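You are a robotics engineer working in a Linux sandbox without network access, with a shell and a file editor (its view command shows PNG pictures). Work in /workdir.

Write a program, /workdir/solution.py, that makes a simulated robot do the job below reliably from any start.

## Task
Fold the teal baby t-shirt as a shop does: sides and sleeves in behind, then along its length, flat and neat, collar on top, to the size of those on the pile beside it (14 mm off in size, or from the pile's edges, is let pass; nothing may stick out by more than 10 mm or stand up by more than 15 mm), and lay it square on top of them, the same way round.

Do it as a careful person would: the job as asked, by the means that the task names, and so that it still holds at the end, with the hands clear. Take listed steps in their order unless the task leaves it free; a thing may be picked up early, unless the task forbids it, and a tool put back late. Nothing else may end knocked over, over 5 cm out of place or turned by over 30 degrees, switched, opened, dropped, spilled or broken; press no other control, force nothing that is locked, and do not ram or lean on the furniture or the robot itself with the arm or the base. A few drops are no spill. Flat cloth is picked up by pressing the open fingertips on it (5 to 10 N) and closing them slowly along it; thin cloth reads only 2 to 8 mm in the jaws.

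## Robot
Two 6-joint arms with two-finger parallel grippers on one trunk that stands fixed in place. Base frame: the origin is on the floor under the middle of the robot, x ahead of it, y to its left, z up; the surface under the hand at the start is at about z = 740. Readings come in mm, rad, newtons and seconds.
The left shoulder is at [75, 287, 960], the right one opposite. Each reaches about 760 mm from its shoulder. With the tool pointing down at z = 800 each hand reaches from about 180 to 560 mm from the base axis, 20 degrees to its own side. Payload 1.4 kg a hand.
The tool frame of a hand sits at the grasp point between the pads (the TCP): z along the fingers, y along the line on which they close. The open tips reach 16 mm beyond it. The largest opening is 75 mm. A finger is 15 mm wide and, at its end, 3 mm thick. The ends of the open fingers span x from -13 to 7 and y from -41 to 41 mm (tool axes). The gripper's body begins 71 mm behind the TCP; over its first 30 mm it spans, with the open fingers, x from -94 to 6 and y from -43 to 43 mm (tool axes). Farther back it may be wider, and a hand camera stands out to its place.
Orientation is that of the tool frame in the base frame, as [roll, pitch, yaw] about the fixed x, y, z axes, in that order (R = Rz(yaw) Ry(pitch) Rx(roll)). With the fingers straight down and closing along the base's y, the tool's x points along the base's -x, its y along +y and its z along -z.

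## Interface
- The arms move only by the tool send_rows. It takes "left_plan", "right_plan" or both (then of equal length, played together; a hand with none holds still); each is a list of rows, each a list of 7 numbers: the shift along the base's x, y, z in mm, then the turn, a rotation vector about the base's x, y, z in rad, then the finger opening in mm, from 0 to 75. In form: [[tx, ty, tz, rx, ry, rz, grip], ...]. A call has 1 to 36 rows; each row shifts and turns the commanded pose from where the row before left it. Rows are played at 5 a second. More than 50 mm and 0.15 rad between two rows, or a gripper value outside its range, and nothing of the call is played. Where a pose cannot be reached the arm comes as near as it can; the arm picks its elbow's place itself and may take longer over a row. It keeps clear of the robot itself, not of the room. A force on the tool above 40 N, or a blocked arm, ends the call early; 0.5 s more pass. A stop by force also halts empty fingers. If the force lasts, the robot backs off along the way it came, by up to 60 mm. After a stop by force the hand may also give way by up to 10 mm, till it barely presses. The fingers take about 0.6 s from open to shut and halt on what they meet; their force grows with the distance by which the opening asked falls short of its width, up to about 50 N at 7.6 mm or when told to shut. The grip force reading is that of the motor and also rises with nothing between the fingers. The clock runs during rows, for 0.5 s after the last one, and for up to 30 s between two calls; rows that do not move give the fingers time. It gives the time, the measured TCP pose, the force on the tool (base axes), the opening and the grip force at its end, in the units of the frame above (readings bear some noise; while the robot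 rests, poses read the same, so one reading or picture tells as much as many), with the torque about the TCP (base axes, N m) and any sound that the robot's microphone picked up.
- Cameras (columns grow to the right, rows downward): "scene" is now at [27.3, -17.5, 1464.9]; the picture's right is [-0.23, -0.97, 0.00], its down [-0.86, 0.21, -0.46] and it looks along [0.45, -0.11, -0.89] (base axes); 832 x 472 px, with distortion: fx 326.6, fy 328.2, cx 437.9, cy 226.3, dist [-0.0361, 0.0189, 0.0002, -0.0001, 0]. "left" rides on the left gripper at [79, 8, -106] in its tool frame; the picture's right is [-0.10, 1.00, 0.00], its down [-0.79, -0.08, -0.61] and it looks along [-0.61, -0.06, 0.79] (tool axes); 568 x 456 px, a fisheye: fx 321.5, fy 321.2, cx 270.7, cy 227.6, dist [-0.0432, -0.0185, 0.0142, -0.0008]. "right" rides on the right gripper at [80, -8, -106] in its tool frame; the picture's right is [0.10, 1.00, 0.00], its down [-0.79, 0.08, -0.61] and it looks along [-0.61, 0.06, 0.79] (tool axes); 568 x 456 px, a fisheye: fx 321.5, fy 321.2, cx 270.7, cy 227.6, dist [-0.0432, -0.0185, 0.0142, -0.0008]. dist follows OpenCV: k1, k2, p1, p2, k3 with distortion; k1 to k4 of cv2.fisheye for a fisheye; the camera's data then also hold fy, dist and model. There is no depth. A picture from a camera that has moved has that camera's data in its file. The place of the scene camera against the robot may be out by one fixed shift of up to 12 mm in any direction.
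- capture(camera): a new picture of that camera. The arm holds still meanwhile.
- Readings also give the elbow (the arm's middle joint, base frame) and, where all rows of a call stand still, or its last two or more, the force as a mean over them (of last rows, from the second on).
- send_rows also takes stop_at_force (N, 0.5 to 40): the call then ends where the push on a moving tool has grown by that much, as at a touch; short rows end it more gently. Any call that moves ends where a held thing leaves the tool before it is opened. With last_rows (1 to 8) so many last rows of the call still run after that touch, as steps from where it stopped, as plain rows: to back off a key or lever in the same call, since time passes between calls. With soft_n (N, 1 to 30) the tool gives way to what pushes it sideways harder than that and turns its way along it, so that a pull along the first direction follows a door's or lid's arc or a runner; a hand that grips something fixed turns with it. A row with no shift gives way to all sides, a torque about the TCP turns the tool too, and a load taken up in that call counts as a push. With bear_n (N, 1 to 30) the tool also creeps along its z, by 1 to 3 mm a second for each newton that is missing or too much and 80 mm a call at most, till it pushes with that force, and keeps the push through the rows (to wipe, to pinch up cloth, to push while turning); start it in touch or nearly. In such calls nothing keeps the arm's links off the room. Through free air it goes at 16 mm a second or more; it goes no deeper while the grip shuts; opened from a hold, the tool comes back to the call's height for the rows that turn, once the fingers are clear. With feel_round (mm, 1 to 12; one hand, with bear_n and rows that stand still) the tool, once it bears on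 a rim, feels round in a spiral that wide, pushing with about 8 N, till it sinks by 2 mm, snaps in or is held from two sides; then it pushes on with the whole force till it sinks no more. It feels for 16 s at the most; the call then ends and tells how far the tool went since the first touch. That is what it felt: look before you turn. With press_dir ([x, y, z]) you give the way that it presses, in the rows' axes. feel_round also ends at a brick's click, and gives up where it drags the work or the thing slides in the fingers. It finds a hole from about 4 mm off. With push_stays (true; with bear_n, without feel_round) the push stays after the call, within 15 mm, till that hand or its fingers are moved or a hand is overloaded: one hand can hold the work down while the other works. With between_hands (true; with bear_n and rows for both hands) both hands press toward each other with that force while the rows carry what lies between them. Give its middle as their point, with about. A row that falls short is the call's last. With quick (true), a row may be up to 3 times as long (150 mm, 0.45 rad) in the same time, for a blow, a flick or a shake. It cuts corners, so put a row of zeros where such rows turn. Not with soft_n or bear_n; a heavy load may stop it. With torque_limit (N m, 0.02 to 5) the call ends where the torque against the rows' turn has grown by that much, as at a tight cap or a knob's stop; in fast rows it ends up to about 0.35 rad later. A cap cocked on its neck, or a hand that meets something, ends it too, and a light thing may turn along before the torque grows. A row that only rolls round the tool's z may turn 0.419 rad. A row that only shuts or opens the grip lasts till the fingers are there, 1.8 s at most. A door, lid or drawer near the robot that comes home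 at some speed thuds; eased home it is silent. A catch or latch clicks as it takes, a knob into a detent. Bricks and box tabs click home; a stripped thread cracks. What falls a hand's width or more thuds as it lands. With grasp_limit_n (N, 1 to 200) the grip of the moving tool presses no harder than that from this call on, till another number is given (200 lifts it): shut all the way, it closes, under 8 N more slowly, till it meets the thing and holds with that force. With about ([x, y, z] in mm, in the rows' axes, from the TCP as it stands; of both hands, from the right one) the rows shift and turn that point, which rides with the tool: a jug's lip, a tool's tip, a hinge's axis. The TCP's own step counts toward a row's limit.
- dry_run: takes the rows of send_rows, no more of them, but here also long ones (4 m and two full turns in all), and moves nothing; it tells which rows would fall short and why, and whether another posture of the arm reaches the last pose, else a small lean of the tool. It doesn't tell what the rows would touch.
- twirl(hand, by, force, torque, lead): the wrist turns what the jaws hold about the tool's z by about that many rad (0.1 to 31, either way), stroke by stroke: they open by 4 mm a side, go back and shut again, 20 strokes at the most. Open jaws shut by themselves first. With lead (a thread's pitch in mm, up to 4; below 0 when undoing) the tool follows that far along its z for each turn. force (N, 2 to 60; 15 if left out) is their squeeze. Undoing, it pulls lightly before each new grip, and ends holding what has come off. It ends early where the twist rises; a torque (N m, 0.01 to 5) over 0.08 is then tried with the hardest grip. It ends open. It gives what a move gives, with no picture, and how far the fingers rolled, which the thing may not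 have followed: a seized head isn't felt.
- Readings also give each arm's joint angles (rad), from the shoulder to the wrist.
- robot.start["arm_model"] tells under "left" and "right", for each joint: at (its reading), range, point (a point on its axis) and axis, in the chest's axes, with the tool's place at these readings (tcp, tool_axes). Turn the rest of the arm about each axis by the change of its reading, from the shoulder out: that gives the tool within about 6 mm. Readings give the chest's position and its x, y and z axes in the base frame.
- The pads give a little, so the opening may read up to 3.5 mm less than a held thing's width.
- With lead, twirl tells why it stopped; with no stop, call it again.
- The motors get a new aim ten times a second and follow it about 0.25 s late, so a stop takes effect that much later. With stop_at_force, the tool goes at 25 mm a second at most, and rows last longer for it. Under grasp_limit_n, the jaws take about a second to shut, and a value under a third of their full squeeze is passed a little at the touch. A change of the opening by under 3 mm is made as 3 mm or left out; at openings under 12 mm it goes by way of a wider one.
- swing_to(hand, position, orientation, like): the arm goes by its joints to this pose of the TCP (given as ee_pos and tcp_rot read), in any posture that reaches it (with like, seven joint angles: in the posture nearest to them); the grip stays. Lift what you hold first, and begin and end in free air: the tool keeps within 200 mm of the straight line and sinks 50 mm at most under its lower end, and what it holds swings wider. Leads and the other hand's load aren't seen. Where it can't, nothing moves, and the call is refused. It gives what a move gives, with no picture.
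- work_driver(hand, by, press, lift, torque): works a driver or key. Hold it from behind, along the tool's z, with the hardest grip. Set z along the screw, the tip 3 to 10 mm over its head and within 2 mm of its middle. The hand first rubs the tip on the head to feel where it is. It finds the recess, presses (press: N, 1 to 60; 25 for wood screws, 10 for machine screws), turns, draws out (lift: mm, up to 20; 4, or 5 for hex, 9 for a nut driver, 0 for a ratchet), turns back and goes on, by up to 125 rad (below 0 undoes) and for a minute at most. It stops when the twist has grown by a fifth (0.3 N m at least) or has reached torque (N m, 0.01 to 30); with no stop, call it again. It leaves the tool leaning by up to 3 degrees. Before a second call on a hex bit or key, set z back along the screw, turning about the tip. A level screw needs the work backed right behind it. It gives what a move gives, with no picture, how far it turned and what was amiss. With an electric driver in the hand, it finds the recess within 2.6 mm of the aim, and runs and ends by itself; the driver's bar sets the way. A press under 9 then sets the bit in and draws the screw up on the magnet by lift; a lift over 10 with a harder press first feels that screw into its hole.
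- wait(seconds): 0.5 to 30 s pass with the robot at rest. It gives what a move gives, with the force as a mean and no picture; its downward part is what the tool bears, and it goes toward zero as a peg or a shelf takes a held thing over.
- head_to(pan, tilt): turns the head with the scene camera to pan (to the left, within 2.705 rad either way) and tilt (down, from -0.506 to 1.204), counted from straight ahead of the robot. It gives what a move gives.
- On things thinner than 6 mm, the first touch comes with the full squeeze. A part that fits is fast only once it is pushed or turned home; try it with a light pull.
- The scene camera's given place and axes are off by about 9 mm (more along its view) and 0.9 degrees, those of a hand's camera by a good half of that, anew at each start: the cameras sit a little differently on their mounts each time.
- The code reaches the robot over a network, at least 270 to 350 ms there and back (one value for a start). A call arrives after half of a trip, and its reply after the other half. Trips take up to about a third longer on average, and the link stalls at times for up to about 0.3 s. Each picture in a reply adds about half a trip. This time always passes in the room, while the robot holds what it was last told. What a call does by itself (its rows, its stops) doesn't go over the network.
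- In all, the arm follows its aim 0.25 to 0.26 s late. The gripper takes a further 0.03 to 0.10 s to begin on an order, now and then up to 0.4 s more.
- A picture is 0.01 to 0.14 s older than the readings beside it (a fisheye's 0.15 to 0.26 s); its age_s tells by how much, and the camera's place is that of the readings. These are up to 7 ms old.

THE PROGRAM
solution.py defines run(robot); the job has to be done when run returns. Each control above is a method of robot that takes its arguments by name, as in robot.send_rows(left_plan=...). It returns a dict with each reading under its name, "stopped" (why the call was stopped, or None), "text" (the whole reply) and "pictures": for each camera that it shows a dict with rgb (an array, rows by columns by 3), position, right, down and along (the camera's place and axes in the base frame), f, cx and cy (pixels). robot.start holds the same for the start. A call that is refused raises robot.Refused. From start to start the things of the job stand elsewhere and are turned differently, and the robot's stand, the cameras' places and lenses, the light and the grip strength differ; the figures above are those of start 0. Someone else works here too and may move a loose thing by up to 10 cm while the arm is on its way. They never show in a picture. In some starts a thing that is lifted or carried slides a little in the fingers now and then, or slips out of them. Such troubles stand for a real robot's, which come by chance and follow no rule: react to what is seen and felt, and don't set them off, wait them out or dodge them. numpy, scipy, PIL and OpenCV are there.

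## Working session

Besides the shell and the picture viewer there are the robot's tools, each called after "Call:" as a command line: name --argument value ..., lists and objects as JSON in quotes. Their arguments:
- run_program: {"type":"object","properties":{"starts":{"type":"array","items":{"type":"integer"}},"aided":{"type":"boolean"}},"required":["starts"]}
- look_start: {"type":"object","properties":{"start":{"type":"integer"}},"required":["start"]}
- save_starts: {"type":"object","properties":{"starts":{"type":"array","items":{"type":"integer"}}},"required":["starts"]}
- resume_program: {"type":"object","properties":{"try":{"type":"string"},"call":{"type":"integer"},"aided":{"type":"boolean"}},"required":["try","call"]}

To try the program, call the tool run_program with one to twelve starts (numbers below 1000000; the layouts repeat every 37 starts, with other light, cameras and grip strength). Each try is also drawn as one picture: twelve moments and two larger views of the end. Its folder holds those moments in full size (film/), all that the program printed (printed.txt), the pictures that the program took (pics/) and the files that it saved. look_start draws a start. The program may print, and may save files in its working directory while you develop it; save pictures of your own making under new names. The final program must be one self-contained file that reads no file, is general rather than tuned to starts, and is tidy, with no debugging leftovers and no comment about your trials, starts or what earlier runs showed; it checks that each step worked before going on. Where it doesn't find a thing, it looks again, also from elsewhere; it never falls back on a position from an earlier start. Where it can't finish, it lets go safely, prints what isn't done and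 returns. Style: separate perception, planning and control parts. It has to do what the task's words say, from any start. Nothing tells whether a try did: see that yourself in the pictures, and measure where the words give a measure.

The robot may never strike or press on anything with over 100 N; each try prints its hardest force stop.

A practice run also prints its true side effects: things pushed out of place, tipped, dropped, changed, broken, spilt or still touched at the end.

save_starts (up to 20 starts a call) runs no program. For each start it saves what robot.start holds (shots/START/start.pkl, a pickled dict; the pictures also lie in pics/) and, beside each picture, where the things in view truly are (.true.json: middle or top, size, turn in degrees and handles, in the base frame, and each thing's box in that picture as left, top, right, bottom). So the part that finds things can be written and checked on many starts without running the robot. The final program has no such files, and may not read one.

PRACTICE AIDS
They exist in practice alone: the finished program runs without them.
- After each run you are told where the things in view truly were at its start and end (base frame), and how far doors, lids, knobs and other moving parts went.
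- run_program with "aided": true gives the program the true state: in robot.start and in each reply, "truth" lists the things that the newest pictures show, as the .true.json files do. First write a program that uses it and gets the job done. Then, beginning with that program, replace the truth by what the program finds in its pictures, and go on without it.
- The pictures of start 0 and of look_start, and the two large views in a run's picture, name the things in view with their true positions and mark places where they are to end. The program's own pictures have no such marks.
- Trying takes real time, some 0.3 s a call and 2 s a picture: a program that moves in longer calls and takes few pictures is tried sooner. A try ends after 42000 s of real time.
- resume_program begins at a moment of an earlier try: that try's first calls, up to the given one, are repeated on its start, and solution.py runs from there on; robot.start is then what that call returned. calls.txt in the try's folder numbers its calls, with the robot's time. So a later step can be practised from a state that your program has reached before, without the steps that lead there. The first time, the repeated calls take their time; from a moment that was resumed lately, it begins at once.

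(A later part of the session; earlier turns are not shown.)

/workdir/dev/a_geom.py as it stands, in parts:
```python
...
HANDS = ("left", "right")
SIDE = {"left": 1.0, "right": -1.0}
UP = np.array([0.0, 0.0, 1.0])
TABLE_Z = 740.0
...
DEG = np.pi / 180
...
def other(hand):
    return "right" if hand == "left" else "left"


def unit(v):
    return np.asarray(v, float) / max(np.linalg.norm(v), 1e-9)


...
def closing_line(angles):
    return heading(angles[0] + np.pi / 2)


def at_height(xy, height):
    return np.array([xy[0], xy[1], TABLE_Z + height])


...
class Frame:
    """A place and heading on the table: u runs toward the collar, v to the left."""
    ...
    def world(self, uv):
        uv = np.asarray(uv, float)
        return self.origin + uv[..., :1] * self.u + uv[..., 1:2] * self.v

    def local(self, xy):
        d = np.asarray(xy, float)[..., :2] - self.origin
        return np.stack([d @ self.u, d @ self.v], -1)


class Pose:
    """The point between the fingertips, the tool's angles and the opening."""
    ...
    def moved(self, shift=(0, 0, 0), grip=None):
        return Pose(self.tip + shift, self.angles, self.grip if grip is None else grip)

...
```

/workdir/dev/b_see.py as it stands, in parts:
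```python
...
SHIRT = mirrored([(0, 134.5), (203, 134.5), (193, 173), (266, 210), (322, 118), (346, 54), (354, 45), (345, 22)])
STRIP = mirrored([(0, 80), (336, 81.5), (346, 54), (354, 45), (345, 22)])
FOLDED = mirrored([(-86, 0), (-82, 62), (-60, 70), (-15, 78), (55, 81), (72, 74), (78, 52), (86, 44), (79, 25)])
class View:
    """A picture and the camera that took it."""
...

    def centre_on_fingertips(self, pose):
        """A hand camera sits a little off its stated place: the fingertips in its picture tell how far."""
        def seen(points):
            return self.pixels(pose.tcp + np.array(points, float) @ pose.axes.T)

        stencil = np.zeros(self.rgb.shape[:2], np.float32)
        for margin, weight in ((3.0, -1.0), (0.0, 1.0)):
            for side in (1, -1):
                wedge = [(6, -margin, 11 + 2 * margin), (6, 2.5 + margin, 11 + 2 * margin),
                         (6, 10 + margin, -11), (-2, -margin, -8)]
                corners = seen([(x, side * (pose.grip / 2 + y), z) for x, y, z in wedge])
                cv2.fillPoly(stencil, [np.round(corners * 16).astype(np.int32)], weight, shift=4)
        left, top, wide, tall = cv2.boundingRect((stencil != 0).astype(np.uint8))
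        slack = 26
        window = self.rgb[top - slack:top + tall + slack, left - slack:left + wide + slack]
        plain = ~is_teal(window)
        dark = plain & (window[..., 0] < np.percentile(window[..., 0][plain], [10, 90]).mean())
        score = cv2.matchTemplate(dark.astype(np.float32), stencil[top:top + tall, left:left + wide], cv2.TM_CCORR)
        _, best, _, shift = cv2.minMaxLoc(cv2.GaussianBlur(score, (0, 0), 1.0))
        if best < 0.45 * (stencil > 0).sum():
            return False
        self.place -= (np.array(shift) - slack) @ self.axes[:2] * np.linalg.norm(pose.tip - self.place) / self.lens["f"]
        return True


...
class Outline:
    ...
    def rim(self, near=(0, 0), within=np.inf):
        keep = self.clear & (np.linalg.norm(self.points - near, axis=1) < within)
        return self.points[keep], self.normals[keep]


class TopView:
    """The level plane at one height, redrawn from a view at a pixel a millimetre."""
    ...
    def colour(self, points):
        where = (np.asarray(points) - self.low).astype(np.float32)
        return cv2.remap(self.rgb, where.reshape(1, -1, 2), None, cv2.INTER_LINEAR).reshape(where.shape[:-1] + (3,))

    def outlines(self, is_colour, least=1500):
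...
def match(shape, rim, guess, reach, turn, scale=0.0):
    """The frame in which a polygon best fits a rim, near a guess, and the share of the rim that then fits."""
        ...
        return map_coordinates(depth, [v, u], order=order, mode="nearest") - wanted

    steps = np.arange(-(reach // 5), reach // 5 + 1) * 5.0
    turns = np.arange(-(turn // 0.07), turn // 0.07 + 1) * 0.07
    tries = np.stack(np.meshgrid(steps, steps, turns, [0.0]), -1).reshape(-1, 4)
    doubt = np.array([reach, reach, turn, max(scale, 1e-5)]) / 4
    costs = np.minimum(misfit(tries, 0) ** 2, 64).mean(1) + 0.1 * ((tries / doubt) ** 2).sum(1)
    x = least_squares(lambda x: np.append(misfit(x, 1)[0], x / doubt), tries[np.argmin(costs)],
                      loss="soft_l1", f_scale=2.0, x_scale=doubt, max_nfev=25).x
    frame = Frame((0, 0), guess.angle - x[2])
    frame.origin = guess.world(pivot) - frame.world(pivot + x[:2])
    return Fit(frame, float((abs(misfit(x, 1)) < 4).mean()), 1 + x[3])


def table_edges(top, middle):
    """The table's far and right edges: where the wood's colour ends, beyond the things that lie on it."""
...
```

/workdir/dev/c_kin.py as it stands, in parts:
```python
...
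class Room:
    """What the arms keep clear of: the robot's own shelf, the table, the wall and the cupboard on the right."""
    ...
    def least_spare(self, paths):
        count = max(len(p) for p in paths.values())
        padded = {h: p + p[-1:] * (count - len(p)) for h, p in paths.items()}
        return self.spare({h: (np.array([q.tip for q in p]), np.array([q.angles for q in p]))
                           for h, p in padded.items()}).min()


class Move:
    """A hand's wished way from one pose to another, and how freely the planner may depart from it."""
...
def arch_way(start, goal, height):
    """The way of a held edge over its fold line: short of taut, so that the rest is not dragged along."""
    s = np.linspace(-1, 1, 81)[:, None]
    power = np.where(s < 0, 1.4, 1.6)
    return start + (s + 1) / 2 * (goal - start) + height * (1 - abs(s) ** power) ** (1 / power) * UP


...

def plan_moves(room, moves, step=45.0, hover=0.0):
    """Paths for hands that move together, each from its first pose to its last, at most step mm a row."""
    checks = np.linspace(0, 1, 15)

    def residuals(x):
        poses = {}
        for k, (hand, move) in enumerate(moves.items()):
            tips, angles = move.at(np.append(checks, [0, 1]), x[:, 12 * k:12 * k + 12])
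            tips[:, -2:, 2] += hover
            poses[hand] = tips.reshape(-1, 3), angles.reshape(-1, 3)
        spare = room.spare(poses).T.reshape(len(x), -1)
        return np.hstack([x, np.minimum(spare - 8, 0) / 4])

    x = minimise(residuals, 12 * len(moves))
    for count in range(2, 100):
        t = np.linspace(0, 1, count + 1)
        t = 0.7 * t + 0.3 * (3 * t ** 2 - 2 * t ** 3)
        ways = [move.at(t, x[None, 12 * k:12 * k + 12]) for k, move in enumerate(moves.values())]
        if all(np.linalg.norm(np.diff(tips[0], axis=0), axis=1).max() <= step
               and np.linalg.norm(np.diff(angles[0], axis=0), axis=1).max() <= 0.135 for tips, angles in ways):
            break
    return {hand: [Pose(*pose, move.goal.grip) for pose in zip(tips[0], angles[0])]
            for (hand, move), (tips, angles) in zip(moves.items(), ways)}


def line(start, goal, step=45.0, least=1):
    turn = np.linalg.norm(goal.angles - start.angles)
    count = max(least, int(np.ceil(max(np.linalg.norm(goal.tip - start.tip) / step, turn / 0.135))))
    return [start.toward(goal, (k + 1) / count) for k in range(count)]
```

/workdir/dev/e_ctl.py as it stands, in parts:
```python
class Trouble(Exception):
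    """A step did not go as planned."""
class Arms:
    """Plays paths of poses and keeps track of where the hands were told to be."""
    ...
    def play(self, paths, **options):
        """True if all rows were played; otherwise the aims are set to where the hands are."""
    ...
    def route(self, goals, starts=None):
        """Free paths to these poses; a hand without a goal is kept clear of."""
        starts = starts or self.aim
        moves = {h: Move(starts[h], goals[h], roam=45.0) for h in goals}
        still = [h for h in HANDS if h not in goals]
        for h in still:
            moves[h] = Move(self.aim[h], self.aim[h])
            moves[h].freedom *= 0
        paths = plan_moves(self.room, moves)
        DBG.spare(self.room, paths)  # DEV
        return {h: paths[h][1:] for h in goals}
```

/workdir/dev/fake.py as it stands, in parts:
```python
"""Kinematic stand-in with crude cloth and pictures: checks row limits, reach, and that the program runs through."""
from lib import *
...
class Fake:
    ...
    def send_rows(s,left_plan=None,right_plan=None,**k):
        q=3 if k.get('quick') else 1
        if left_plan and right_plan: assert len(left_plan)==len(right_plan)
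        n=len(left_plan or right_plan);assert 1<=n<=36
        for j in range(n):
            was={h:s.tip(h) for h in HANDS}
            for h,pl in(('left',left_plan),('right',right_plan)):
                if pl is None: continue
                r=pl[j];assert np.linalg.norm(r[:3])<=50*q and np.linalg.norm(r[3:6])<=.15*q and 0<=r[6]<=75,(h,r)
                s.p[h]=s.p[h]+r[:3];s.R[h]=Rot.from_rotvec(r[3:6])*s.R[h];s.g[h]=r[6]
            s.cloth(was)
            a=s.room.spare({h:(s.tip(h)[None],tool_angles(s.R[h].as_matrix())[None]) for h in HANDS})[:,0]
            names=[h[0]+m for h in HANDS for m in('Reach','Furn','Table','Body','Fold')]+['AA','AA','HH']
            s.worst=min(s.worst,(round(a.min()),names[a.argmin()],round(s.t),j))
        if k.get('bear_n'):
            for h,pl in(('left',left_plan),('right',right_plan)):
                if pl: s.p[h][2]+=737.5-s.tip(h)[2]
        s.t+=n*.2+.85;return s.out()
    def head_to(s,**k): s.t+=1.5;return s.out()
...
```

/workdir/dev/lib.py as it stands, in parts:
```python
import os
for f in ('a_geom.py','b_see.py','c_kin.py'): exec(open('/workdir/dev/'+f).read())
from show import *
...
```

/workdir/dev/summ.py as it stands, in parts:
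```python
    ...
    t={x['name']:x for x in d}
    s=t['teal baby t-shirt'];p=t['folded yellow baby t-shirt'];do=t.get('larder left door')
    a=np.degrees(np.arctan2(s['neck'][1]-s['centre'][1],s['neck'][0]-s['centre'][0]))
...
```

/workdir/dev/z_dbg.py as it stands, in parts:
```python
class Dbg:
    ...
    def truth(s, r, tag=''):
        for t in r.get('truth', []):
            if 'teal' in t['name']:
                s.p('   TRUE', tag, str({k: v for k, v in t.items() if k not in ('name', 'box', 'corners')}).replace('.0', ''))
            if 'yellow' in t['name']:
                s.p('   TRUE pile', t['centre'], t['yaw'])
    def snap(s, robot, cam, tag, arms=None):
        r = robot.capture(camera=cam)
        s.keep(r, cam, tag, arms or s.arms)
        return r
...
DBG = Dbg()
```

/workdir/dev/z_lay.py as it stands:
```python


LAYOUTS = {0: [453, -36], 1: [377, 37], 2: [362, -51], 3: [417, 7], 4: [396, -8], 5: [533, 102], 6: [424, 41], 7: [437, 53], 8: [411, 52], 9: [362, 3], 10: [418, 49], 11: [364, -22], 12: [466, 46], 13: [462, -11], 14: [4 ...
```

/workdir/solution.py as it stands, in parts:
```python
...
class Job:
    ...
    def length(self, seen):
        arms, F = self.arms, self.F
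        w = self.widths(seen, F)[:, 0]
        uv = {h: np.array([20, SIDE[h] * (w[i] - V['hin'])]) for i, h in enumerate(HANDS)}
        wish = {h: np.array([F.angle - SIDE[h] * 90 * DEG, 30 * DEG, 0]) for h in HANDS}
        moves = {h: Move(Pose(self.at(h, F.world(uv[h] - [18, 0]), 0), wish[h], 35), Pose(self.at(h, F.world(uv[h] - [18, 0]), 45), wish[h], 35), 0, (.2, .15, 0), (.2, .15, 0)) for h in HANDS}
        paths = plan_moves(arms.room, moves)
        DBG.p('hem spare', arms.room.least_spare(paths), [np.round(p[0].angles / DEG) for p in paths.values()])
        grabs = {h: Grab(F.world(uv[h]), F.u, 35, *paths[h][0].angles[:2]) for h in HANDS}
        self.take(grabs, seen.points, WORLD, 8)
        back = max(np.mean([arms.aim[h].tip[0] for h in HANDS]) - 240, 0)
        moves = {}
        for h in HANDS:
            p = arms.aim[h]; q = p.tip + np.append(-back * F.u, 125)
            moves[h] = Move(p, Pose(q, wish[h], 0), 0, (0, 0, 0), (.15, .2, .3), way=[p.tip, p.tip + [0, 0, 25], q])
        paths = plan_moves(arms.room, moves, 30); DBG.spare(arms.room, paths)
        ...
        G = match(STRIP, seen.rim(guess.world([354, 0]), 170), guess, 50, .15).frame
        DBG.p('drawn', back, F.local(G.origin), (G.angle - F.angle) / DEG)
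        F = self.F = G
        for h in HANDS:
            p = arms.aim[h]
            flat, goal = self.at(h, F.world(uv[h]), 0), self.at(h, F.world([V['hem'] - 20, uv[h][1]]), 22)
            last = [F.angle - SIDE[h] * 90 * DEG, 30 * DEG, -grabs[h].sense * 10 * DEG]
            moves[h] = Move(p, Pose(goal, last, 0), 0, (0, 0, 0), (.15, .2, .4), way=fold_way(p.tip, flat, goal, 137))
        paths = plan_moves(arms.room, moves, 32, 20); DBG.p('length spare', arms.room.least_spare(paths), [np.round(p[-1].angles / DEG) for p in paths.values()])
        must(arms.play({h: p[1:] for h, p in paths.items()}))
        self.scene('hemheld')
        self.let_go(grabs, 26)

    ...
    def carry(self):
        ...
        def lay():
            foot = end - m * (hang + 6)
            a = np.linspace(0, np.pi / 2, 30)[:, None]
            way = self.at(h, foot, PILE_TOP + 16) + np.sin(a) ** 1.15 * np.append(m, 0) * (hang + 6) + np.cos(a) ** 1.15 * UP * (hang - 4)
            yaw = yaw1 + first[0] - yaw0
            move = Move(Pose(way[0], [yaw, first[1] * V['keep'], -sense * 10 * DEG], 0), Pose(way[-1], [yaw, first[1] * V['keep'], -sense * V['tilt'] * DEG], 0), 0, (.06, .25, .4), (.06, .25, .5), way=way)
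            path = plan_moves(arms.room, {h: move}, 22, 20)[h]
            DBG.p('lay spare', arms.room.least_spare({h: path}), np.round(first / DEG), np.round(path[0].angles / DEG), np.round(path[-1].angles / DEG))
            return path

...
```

View /workdir/dev/m.png

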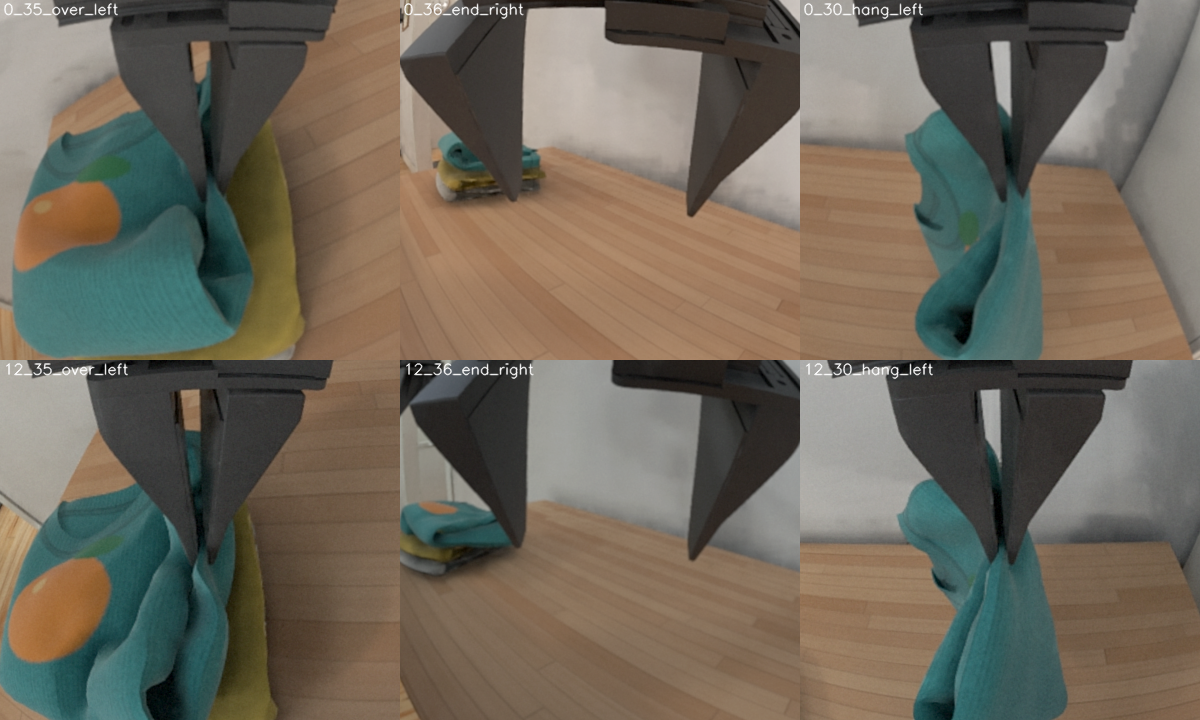

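```bash
cd /workdir/dev; cp x_exp.py old_exp8.py
python3 - <<'E'
import re
s=open('b_see.py').read()
s=s.replace('''    def centre_on_fingertips(self, pose):
        """A hand camera sits a little off its stated place: the fingertips in its picture tell how far."""''','''    def fingertip_offset(self, pose):
        """A hand camera sits a little off its stated place: the fingertips in its picture tell how far, or None."""''')
s=s.replace('''            return False
        self.place -= (np.array(shift) - slack) @ self.axes[:2] * np.linalg.norm(pose.tip - self.place) / self.lens["f"]
        return True
''','''            return None
        return (slack - np.array(shift)) * np.linalg.norm(pose.tip - self.place) / self.lens["f"]
''')
s=s.replace('''                      loss="soft_l1", f_scale=2.0, x_scale=doubt, max_nfev=25).x''','''                      bounds=(-5 * doubt, 5 * doubt), loss="soft_l1", f_scale=2.0, x_scale=doubt, max_nfev=25).x''')
open('b_see.py','w').write(s)
s=open('c_kin.py').read()
s=s.replace('''def plan_moves(room, moves, step=45.0, hover=0.0):
    """Paths for hands that move together, each from its first pose to its last, at most step mm a row."""
    checks = np.linspace(0, 1, 15)
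''','''def plan_moves(room, moves, step=45.0, hover=0.0, still=None):
    """Paths for hands that move together, each from its first pose to its last, at most step mm a row."""
    checks = np.linspace(0, 1, 15)
''')
s=s.replace('''        spare = room.spare(poses).T.reshape(len(x), -1)''','''        for hand, pose in (still or {}).items():
            poses.setdefault(hand, tuple(np.tile(v, (len(x) * (len(checks) + 2), 1)) for v in (pose.tip, pose.angles)))
        spare = room.spare(poses).T.reshape(len(x), -1)''')
open('c_kin.py','w').write(s)
s=open('e_ctl.py').read()
a=s.index('        moves = {h: Move(starts[h]');b=s.index('        DBG.spare(self.room, paths)')
s=s[:a]+'''        paths = plan_moves(self.room, {h: Move(starts[h], goals[h], roam=45.0) for h in goals}, still=self.aim)
'''+s[b:]
open('e_ctl.py','w').write(s)
E
cat > x_exp.py <<'E'


PARK = {"left": Pose([265, 420, 965], [30 * DEG, 0, 0], 40), "right": Pose([205, -235, 975], [0, 4 * DEG, 0], 40)}
AREA = (100, -420), (880, 650)
PILE_TOP = 40.0
WORLD = Frame((0, 0), 0)
DOWN = dict(bear_n=6, press_dir=[0, 0, -1])


def must(ok):
    if not ok:
        raise Trouble('stopped')


def reflect(point, a, b):
    along = unit(np.subtract(b, a))
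    d = np.subtract(point, a)
    return a + 2 * (d @ along) * along - d


def fold_way(here, flat, goal, arch):
    way = arch_way(flat, goal, arch)
    return np.vstack([here, way[np.argmin(np.linalg.norm(way - here, axis=1)) + 3:]])


class Grab:
    """One fingertip rests on the cloth at the spot while the other slides along the table, under the edge."""

    def __init__(self, spot, inward, yaw, lean, opening, thick, steepest):
        self.spot, self.yaw, self.lean = np.array(spot, float), yaw, lean
        self.opening, self.thick, self.steepest = opening, thick, steepest * DEG
        self.sense = np.sign(closing_line([yaw]) @ inward)

    @property
    def inward(self):
        return np.append(self.sense * closing_line([self.yaw]), 0)

    def jaws(self, grip, tilt):
        tip = at_height(self.spot, grip / 2 * np.sin(tilt)) - self.inward * (grip / 2 * np.cos(tilt) + 1.5)
        return Pose(tip, [self.yaw, self.lean, self.sense * tilt], grip)

    def closing(self):
        grip, tilt = self.opening, np.arcsin(self.thick / self.opening)
        poses = [self.jaws(grip, tilt)]
        while grip > 0:
            grip -= np.clip(0.16 * grip, 4.0, 6.0) if tilt < self.steepest else 6.0
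            grip *= grip > 4
            tilt = min(np.arcsin(self.thick / max(grip, self.thick)), tilt + 0.13, self.steepest)
            poses.append(self.jaws(grip, tilt))
        return poses


class Job:
    def __init__(self, robot):
        self.robot, self.arms = robot, Arms(robot)
        self.bias = {h: np.zeros(3) for h in HANDS}
        self.offsets = {h: [] for h in HANDS}
        self.aligned = set()
        self.lift = 0.0

    def at(self, hand, xy, height):
        return at_height(xy, height) + self.bias[hand]

    def plan(self, moves, step=45.0, hover=0.0):
        return plan_moves(self.arms.room, moves, step, hover, self.arms.aim)

    def scene(self, tag):
        r = DBG.snap(self.robot, 'scene', tag, self.arms); DBG.truth(r, tag)
        view = View(r['pictures']['scene'])
        view.place[2] += self.lift
        return view

    def shirt(self, tag, height=3):
        return TopView(self.scene(tag), *AREA, height).outlines(is_teal)[0]

    def survey(self):
        self.robot.head_to(pan=0.2, tilt=1.05)
        self.arms.room = Room(900, -600)
        must(self.arms.play(self.arms.route(PARK)))
        view = self.scene('start')
        shirt = TopView(view, *AREA, 3).outlines(is_teal)[0]
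        fit = match(SHIRT, shirt.rim(), Frame(shirt.centre - [178, 0], 0), 30, 0.6, 0.2)
        self.lift = (fit.scale - 1) * (view.place[2] - TABLE_Z)
        view.place[2] += self.lift
        top = TopView(view, *AREA, 3)
        shirt = top.outlines(is_teal)[0]
        self.F = match(SHIRT, shirt.rim(), Frame(shirt.centre - 178 * fit.frame.u, fit.frame.angle), 20, 0.1).frame
        self.edges = np.array(table_edges(top, shirt.centre))
        self.arms.room = Room(*self.edges)
        self.find_pile(view)
        DBG.p('lift', self.lift, 'F', self.F.origin, self.F.angle / DEG, 'edges', self.edges, 'pile', self.P.origin, self.P.angle / DEG)

    def find_pile(self, view):
        pile = TopView(view, *AREA, PILE_TOP - 8).outlines(is_yellow)[0]
        self.P = match(FOLDED, (pile.points, pile.normals), Frame(pile.centre, 0), 10, 0.8).frame

    def hand_view(self, hand, tag):
        r = DBG.snap(self.robot, hand, tag, self.arms)
        view, pose = View(r['pictures'][hand]), self.arms.pose(hand)
        offset = view.fingertip_offset(pose)
        DBG.p('   offset', hand, offset)
        if offset is not None:
            self.offsets[hand].append(offset)
        if self.offsets[hand]:
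            view.place += np.median(self.offsets[hand], 0) @ view.axes[:2]
        return view, pose

    def align(self, hand, shape, frame, spot, colour=is_teal, height=3):
        view, pose = self.hand_view(hand, 'hover')
        top = TopView(view, pose.tip[:2] - 140, pose.tip[:2] + 140, height + self.bias[hand][2])
        seen = top.outlines(colour)[0]
        if colour is is_yellow:
            seen.clear[:] = top.colour(seen.points + 6 * seen.normals)[:, 0] > 0.55 * np.median(top.colour(seen.points - 6 * seen.normals)[:, 0])
        fit = match(shape, seen.rim(pose.tip[:2], 115), Frame(frame.origin + self.bias[hand][:2], frame.angle), 50, 0.15, 0.05)
        self.bias[hand][:2] = fit.frame.world(frame.local(spot)) - spot
        DBG.p('   align', hand, self.bias[hand], 'turn', (fit.frame.angle - frame.angle) / DEG, 'share', round(fit.share * 100), 'scale', round(fit.scale * 100))
        if not self.aligned:
            self.bias[other(hand)] = self.bias[hand].copy()
            self.arms.room = Room(*(self.edges + self.bias[hand][:2]))
        self.aligned.add(hand)

    def hover(self, poses, height):
        way = self.arms.route({h: p.moved(self.bias[h] + (height + 22) * UP) for h, p in poses.items()})
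        must(self.arms.play({h: way[h] + [p.moved(self.bias[h] + height * UP)] * 2 for h, p in poses.items()}))

    def lower(self, poses, height, last=10):
        paths = {h: [p.moved(self.bias[h] + z * UP) for z in (height - 2, (height + last) / 2, last)] for h, p in poses.items()}
        must(self.arms.play(paths))
        return {h: p[-1].tip - poses[h].tip for h, p in paths.items()}

    def take(self, grabs, shape, frame, height=23, rim=3):
        arms = self.arms
        closing = {h: g.closing() for h, g in grabs.items()}
        first = {h: c[0] for h, c in closing.items()}
        self.hover(first, height)
        for h, g in grabs.items():
            self.align(h, shape, frame, g.spot, height=rim)
        shift = self.lower(first, height)
        must(arms.play({h: [arms.aim[h]] * 6 for h in grabs}, **DOWN))
        for h in grabs:
            DBG.snap(self.robot, h, 'press')
            self.bias[h][2] = arms.pose(h).tip[2] - first[h].tip[2]
        must(arms.play({h: [p.moved(shift[h]) for p in c[1:]] + [c[-1].moved(shift[h] + 0.3 * grabs[h].inward)] for h, c in closing.items()}, **DOWN))
        for h in grabs:
            arms.aim[h].tip[2] = arms.pose(h).tip[2] - 4.5
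            DBG.snap(self.robot, h, 'shut')

    def let_go(self, grabs, opening=22, tag='over', out=13):
        first, moves, k = {}, {}, opening / 22
        for h, g in grabs.items():
            DBG.snap(self.robot, h, tag)
            Q = self.arms.aim[h]
            d = np.append(g.sense * closing_line(Q.angles), 0)
            rise = abs(np.sin(Q.angles[2])) / 2 * UP
            first[h] = [Q.moved(d * 1 + rise * 6 * k, 12 * k), Q.moved(d * 4 * k + rise * (opening - 6), opening)]
            way = [first[h][-1].tip + d * a + b * UP for a, b in ((0, 0), (out * .65, 3), (out, 14), (out - 8, 42))]
            moves[h] = Move(first[h][-1], Pose(way[-1], Q.angles * [1, 1, .7], opening), 0, (0, 0, 0), (.1, .3, .5), way=way)
        away = self.plan(moves, 18); DBG.spare(self.arms.room, away)
        way = self.arms.route({h: PARK[h] for h in grabs}, {h: away[h][-1] for h in grabs})
        if not self.arms.play({h: first[h] + away[h][1:] + way[h] for h in grabs}):
            must(self.arms.play(self.arms.route({h: PARK[h] for h in grabs})))

    def slide(self):
        arms, F = self.arms, self.F
        h = 'left' if F.origin[1] > 0 else 'right'

        def needed():
            return 240 - (F.origin[0] + self.bias[h][0]) + 70 * abs(np.sin(F.angle))

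        if needed() < -8:
            return
        spot = F.world([328, 0])
        start = Pose(at_height(spot, 0), [F.angle, 10 * DEG, 0], 24)
        path = self.plan({h: Move(start, start.moved(np.append(F.u * max(needed() + 10, 10), 0)), 0, (.3, .4, 0), (.3, .4, 0))}, 15, 40)[h]
        start = Pose(start.tip, path[-1].angles, 24)
        self.hover({h: start}, 23)
        self.align(h, SHIRT, F, spot)
        far = needed()
        DBG.p('slide', h, far, start.angles / DEG)
        if far > 5:
            self.lower({h: start}, 23)
            p = arms.aim[h]; q = p.moved(np.append(F.u * (far + 4), 0))
            must(arms.play({h: [p] * 6 + line(p, q, 10)}, bear_n=V['slide'], press_dir=[0, 0, -1]))
            arms.aim[h].tip[2] = arms.pose(h).tip[2] - 4.5
            DBG.snap(self.robot, h, 'slid')
        up = arms.aim[h].moved([0, 0, 35])
        must(arms.play({h: [up] + arms.route({h: PARK[h]}, {h: up})[h]}))
        fit = match(SHIRT, self.shirt('slid').rim(), Frame(F.origin + F.u * far * .6, F.angle), 50, .2)
        DBG.p('slid', F.local(fit.frame.origin), (fit.frame.angle - F.angle) / DEG, fit.share * 100)
        self.F = fit.frame

    def cuff_move(self, hand, F, grab=None):
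        k, v = SIDE[hand], V
        uv = np.array([v['cu'], k * (173 + (v['cu'] - 193) * .507 - 18)])
        end = reflect(uv, np.array([0, k * v['hemv']]), np.array([336, k * v['shv']]))
        slant = np.arctan2(v['shv'] - v['hemv'], 336)
        first = self.arms.aim[hand].angles if grab else np.array([F.angle + k * 22 * DEG, 0, -k * v['cuff'][1] * DEG])
        flat, goal = self.at(hand, F.world(uv), 0), self.at(hand, F.world(end - np.array(v['test']) * [1, k]), 17)
        here = self.arms.aim[hand].tip if grab else flat
        last = [2 * F.angle - first[0] + 2 * k * slant, 0, k * 18 * DEG]
        move = Move(Pose(here, first, 0), Pose(goal, last, 0), 0, (0, 0, 0) if grab else (.22, .4, 0), (.12, .4, .3),
                    way=fold_way(here, flat, goal, .45 * np.linalg.norm(uv - end)))
        path = self.plan({hand: move}, 32, 0 if grab else 45)[hand]
        if not grab:
            DBG.p('cuff', hand, 'spare', self.arms.room.least_spare({hand: path}), np.round(path[0].angles / DEG), np.round(path[-1].angles / DEG))
        return path, Grab(F.world(uv), -k * F.v, *path[0].angles[:2], 32, *v['cuff'])

    def sides(self):
        arms, F = self.arms, self.F
        for h in HANDS:
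            grab = self.cuff_move(h, F)[1]
            self.take({h: grab}, SHIRT, F)
            must(arms.play({h: self.cuff_move(h, F, grab)[0][1:]}))
            self.scene('held')
            if any(V['test']):
                p = arms.aim[h]
                must(arms.play({h: line(p, p.moved(np.append(F.u * V['test'][0] + SIDE[h] * F.v * V['test'][1], 0)), 7)}))
                self.scene('held2')
            self.let_go({h: grab})
            seen = self.shirt('folded', 5)
            half = np.vstack([STRIP[STRIP[:, 1] > 0], SHIRT[SHIRT[:, 1] < 0]]) if h == 'left' else STRIP
            G = match(half, seen.rim(), F, 30, .2).frame
            DBG.p('drift', F.local(G.origin), F.local(G.world([350, 0])), 'widths', str(self.widths(seen, G).round().tolist()))
            F = G
        self.F = F
        return seen

    def widths(self, seen, F):
        uv = F.local(seen.points)
        return np.array([[(k * uv[abs(uv[:, 0] - u) < 8, 1]).max(initial=0) for u in (16, 100, 180, 250, 320)] for k in (1, -1)])

    def length(self, seen):
        arms, F = self.arms, self.F
        w = self.widths(seen, F)[:, 0]
        uv = {h: np.array([20, SIDE[h] * (w[i] - V['hin'])]) for i, h in enumerate(HANDS)}
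        wish = {h: np.array([F.angle - SIDE[h] * 90 * DEG, 30 * DEG, 0]) for h in HANDS}
        for steep in (V['hemp'][1], 18, 10, 1):
            moves = {}
            for h in HANDS:
                p = Pose(self.at(h, F.world(uv[h]), 0), wish[h] + [0, 0, SIDE[h] * steep * DEG], 0)
                moves[h] = Move(p, p.moved([0, 0, 20]), 0, (.2, .15, 0), (.2, .15, .2))
            paths = self.plan(moves)
            if arms.room.least_spare(paths) > 2:
                break
        DBG.p('hem spare', steep, arms.room.least_spare(paths), [np.round(p[0].angles / DEG) for p in paths.values()])
        grabs = {h: Grab(F.world(uv[h]), F.u, *paths[h][0].angles[:2], 35, V['hemp'][0] * steep / V['hemp'][1], steep) for h in HANDS}
        self.take(grabs, seen.points, WORLD, 26)
        back = max(np.mean([arms.aim[h].tip[0] for h in HANDS]) - 245, 0)
        moves = {}
        for h in HANDS:
            p = arms.aim[h]; q = p.tip + np.append(-back * F.u, 125)
            moves[h] = Move(p, Pose(q, wish[h], 0), 0, (0, 0, 0), (.15, .2, .3), way=[p.tip, p.tip + [3, 0, 25], q])
        paths = self.plan(moves, 30); DBG.spare(arms.room, paths)
        must(arms.play({h: p[1:] + p[-1:] for h, p in paths.items()}))
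        seen = self.shirt('drawn', 5)
        guess = Frame(F.origin - (back + 65) * F.u, F.angle)
        G = match(STRIP, seen.rim(guess.world([354, 0]), 170), guess, 50, .15).frame
        DBG.p('drawn', back, F.local(G.origin), (G.angle - F.angle) / DEG)
        F = self.F = G
        for h in HANDS:
            p = arms.aim[h]
            flat, goal = self.at(h, F.world(uv[h]), 0), self.at(h, F.world([V['hem'] - 20, uv[h][1]]), 22)
            last = [F.angle - SIDE[h] * 90 * DEG, 30 * DEG, -grabs[h].sense * 15 * DEG]
            moves[h] = Move(p, Pose(goal, last, 0), 0, (0, 0, 0), (.15, .2, .4), way=fold_way(p.tip, flat, goal, 137))
        paths = self.plan(moves, 32, 20); DBG.p('length spare', arms.room.least_spare(paths), [np.round(p[-1].angles / DEG) for p in paths.values()])
        must(arms.play({h: p[1:] for h, p in paths.items()}))
        self.scene('hemheld')
        self.let_go(grabs, 26)

    def packet(self, tag, angle, height):
        view = self.scene(tag)
        seen = TopView(view, *AREA, height).outlines(is_teal)[0]
        (x, y), _, a = cv2.minAreaRect(seen.points.astype(np.float32))
        K = Frame((x, y), angle + (a * DEG - angle + np.pi / 4) % (np.pi / 2) - np.pi / 4)
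        size = np.ptp(K.local(seen.points), axis=0)
        DBG.p('packet', K.origin, K.angle / DEG, size)
        return view, seen, K, size

    def carry(self):
        arms, h = self.arms, 'left'
        view, seen, K, size = self.packet('packet', self.F.angle, 12)
        self.find_pile(view); P = self.P
        deep, thick, steep = V['pack']
        if V['hold'] == 'side':
            d0, yaw0, m, yaw1, width = -K.v, K.angle, -P.v, P.angle, size[1]
        else:
            d0, yaw0, m, yaw1, width = K.u, K.angle - np.pi / 2, -P.u, P.angle + np.pi / 2, size[0]
        reach, hang = width / 2 - deep, width - deep
        spot, end = K.origin - d0 * reach, P.origin + m * reach
        sense = np.sign(closing_line([yaw0]) @ d0)
        p = Pose(self.at(h, spot, 4), [yaw0, 0, sense * steep * DEG], 0)
        first = self.plan({h: Move(p, p.moved([0, 0, 40]), 0, (.05, .3, 0), (.05, .3, .3))})[h][0].angles
        grab = Grab(spot, d0, *first[:2], deep + 20, thick, steep)

        def lay():
            way = [self.at(h, end - m * back, PILE_TOP + up) for back, up in
                   ((hang + 35, hang - 12), (hang - 5, hang - 22), (90, 84), (50, 40), (25, 18), (0, 11))]
            yaw = yaw1 + first[0] - yaw0
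            move = Move(Pose(way[0], [yaw, first[1], -sense * 10 * DEG], 0), Pose(way[-1], [yaw, first[1], -sense * V['tilt'] * DEG], 0), 0, (.06, .2, .4), (.04, .2, .4), way=way)
            path = self.plan({h: move}, 22, 20)[h]
            DBG.p('lay spare', arms.room.least_spare({h: path}), np.round(first / DEG), np.round(path[0].angles / DEG), np.round(path[-1].angles / DEG))
            return path

        keep = self.bias[h].copy()
        last = lay()[-1]
        self.hover({h: Pose(last.tip - keep, last.angles * [1, 1, .7], 44)}, 28)
        self.align(h, FOLDED, P, end, is_yellow, PILE_TOP - 8)
        path = lay()
        self.bias[h] = keep
        must(arms.play({h: [arms.aim[h].moved([-10, 0, 40])]}))
        self.take({h: grab}, seen.points, WORLD, 36, 10)
        p = arms.aim[h]
        way = [p.tip + np.append(d0 * a, b) for a, b in ((0, 0), (0, 20), (hang * .25, hang * .6), (hang * .55, hang + 10), (hang * .55, hang + 50))]
        up = self.plan({h: Move(p, Pose(way[-1], p.angles * [1, 1, 0], 0), 0, (0, 0, 0), (.2, .2, .3), way=way)}, 28)[h]
        must(arms.play({h: up[1:]}))
        self.scene('hang'); DBG.snap(self.robot, 'left', 'hang')
        over = self.plan({h: Move(up[-1], path[0].moved([0, 0, 32]), roam=30)}, 30)[h]; DBG.spare(arms.room, {h: over})
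        watch = Pose([max(P.origin[0] - 120, 290), P.origin[1] - 400, 880], [42 * DEG, 35 * DEG, 0], 75)
        must(arms.play({h: over[1:] + line(over[-1], path[0], 16)}))
        must(arms.play({'right': line(arms.aim['right'], watch)}))
        DBG.snap(self.robot, 'right', 'above')
        must(arms.play({h: path[1:]}))
        DBG.snap(self.robot, 'right', 'laid'); self.scene('laid')
        self.let_go({h: grab}, 22, out=deep + 6)
        DBG.snap(self.robot, 'right', 'end')
        must(arms.play(arms.route(PARK)))
        view, seen, K, size = self.packet('end', P.angle, PILE_TOP + 12)
        DBG.p('RESULT', P.local(K.origin), (K.angle - P.angle) / DEG, size)
        self.hover({h: Pose(self.at(h, P.origin - [30, 0], 0), [P.angle * .5, 10 * DEG, 0], 75)}, 130)
        DBG.snap(self.robot, h, 'top')


V = dict(cu=228, hemv=70, shv=84, hin=17, hem=344, hold='fold', tilt=42, cuff=(5, 28), hemp=(7, 26), pack=(28, 13, 50), test=(0, 0), slide=5)
VAR = {0: {}, 2: dict(test=(0, -12), pack=(22, 10, 50)), 3: dict(test=(12, 0), pack=(35, 16, 50), cuff=(7, 30)), 12: dict(test=(-12, 0), pack=(22, 15, 50), cuff=(7, 30)),
       24: dict(test=(0, -12), pack=(35, 10, 40)), 6: dict(test=(12, 0), cuff=(3.5, 20), pack=(28, 7, 30)), 23: dict(tilt=30, cuff=(3.5, 20)),
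       11: dict(hold='side', test=(0, -12), slide=3), 1: dict(hold='side', test=(-12, 0), pack=(28, 18, 52), cuff=(7, 30)), 14: dict(hold='side', pack=(35, 16, 50)),
       30: dict(hold='side', test=(12, 0), pack=(22, 16, 52)), 9: dict(hold='side', pack=(35, 21, 52), slide=8)}


def run(robot):
    t = {x['name']: x for x in robot.start['truth']}
    c = np.array(t['teal baby t-shirt']['centre'][:2])
    V.update(VAR.get(min(LAYOUTS, key=lambda i: np.linalg.norm(c - LAYOUTS[i])), {})); DBG.p(V)
    job = Job(robot)
    job.survey()
    job.slide()
    job.length(job.sides())
    job.carry()
E
python3 - <<'E'
s=open('/workdir/dev/fake.py').read()
s=s.replace('''        if k.get('bear_n'):
''','''        if k.get('bear_n'):
            for h,pl in(('left',left_plan),('right',right_plan)):
                if pl and s.folds==0 and abs(s.g[h]-24)<.1: s.c+=np.sum(pl,0)[:2]
''')
s=s.replace("if pl: s.p[h][2]+=737.5-s.tip(h)[2]","if pl: s.p[h][2]+=737.5-s.tip(h)[2]+abs(s.R[h].as_matrix()[2,1])*s.g[h]/2")
open('/workdir/dev/fake.py','w').write(s)
E
./mk.sh a_geom.py b_see.py c_kin.py e_ctl.py z_dbg.py z_lay.py x_exp.py; (python3 fake.py 0 2 3 12 24 6 & python3 fake.py 23 11 1 14 30 9; wait) 2>&1 | tail -30; grep -h -E "spare|slid" /tmp/fk/{6,23,9}/log.txt | grep -v TRUE
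```

```text
built
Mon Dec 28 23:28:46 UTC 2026
0 t 117 cpu 9 worst (-7, 'lTable', 86, 8) box [-90. -78.] [97. 96.]
23 t 117 cpu 9 worst (-10, 'lReach', 4, 10) box [-90. -78.] [97. 97.]
11 t 126 cpu 9 worst (-7, 'lTable', 97, 8) box [-85. -85.] [102.  89.]
2 t 134 cpu 9 worst (-7, 'lTable', 102, 7) box [-89. -79.] [98. 94.]
1 t 127 cpu 11 worst (-10, 'lTable', 98, 8) box [-85. -84.] [102.  89.]
3 t 132 cpu 12 worst (-7, 'lTable', 101, 9) box [-91. -78.] [96. 96.]
14 t 111 cpu 9 worst (-7, 'lTable', 81, 9) box [-88. -84.] [101.  89.]
12 t 122 cpu 9 worst (-7, 'lTable', 90, 7) box [-93. -80.] [100.  95.]
24 t 121 cpu 8 worst (-6, 'lReach', 4, 9) box [-88. -79.] [98. 96.]
30 t 115 cpu 8 worst (-16, 'lReach', 4, 10) box [-84. -84.] [103.  91.]
6 t 132 cpu 8 worst (-1, 'rFurn', 2, 4) box [-88. -83.] [97. 92.]
9 t 123 cpu 8 worst (-10, 'lTable', 94, 8) box [-84. -84.] [101.  89.]
{'cu': 228, 'hemv': 70, 'shv': 84, 'hin': 17, 'hem': 344, 'hold': 'fold', 'tilt': 42, 'cuff': (3.5, 20), 'hemp': (7, 26), 'pack': (28, 7, 30), 'test': (12, 0), 'slide': 5}
slide left 1.0 [-3.  26.6  0. ]
slid [ 0.4 -0.1] -0.0 100.0
cuff left spare 8.8 [ 21.  -4. -20.] [-18.  10.  15.]
   route spare 0 lReach 0/5
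cuff right spare 7.1 [-28.  36.  20.] [18. 20. -9.]
hem spare 26 4.3 [array([-110.,   41.,   26.]), array([ 85.,  20., -26.])]
length spare 8.7 [array([-91.,  30., -15.]), array([89., 31., 13.])]
lay spare 8.0 [-90.   0.  30.] [122.   0. -10.] [122.   0. -42.]
lay spare 8.1 [-90.   0.  30.] [122.   0. -10.] [122.   0. -42.]
{'cu': 228, 'hemv': 70, 'shv': 84, 'hin': 17, 'hem': 344, 'hold': 'fold', 'tilt': 30, 'cuff': (3.5, 20), 'hemp': (7, 26), 'pack': (28, 13, 50), 'test': (0, 0), 'slide': 5}
cuff left spare 11.9 [ 18.   8. -20.] [-22.  30.  16.]
   route spare -10 lReach 11/12
cuff right spare 7.9 [-29.  24.  20.] [15. 41. -5.]
hem spare 26 20.9 [array([-94.,  30.,  26.]), array([ 86.,  30., -26.])]
length spare 10.2 [array([-94.,  30., -15.]), array([85., 31., 14.])]
lay spare 17.2 [-94.   8.  50.] [ 80.   8. -13.] [ 80.   8. -30.]
lay spare 17.2 [-94.   8.  50.] [ 80.   8. -13.] [ 80.   8. -30.]
   route spare 2 lReach 26/27
{'cu': 228, 'hemv': 70, 'shv': 84, 'hin': 17, 'hem': 344, 'hold': 'side', 'tilt': 42, 'cuff': (5, 28), 'hemp': (7, 26), 'pack': (35, 21, 52), 'test': (0, 0), 'slide': 8}
slide right 67.8 [ 0.8 37.1  0. ]
slid [71.2 -0. ] 0.0 100.0
cuff left spare 8.1 [ 27.  -4. -28.] [-13.  18.  13.]
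cuff right spare 7.0 [-27.  38.  28.] [ 23.  21. -19.]
hem spare 26 6.4 [array([-85.,  24.,  26.]), array([ 95.,  30., -26.])]
length spare 10.4 [array([-85.,  30., -15.]), array([95., 30., 10.])]
lay spare 21.7 [  5.   8. -52.] [28.  8. 10.] [28.  8. 42.]
lay spare 23.9 [  5.   8. -52.] [28.  8. 10.] [28.  8. 42.]
```

```bash
cd /workdir/dev; python3 - <<'E'
s=open('c_kin.py').read()
s=s.replace('''            tips[:, -2:, 2] += hover
''','''            if hover:
                tips[:, -2:, 2] += hover
                angles[:, -2, 2] *= 0.3
''')
open('c_kin.py','w').write(s)
E
./mk.sh a_geom.py b_see.py c_kin.py e_ctl.py z_dbg.py z_lay.py x_exp.py; (python3 fake.py 23 24 & python3 fake.py 30 6; wait) 2>&1 | tail -30; grep -h -E "route spare" /tmp/fk/{6,23,24,30}/log.txt
```

```text
built
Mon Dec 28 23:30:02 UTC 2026
30 t 115 cpu 9 worst (-10, 'lTable', 85, 7) box [-83. -84.] [104.  91.]
23 t 117 cpu 9 worst (-7, 'lTable', 86, 8) box [-90. -79.] [97. 96.]
24 t 122 cpu 8 worst (4, 'lReach', 19, 1) box [-91. -79.] [97. 96.]
6 t 132 cpu 9 worst (-1, 'rFurn', 2, 4) box [-89. -84.] [96. 91.]
   route spare 0 lReach 0/5
   route spare -5 lReach 0/6
   route spare 0 rReach 0/5
```

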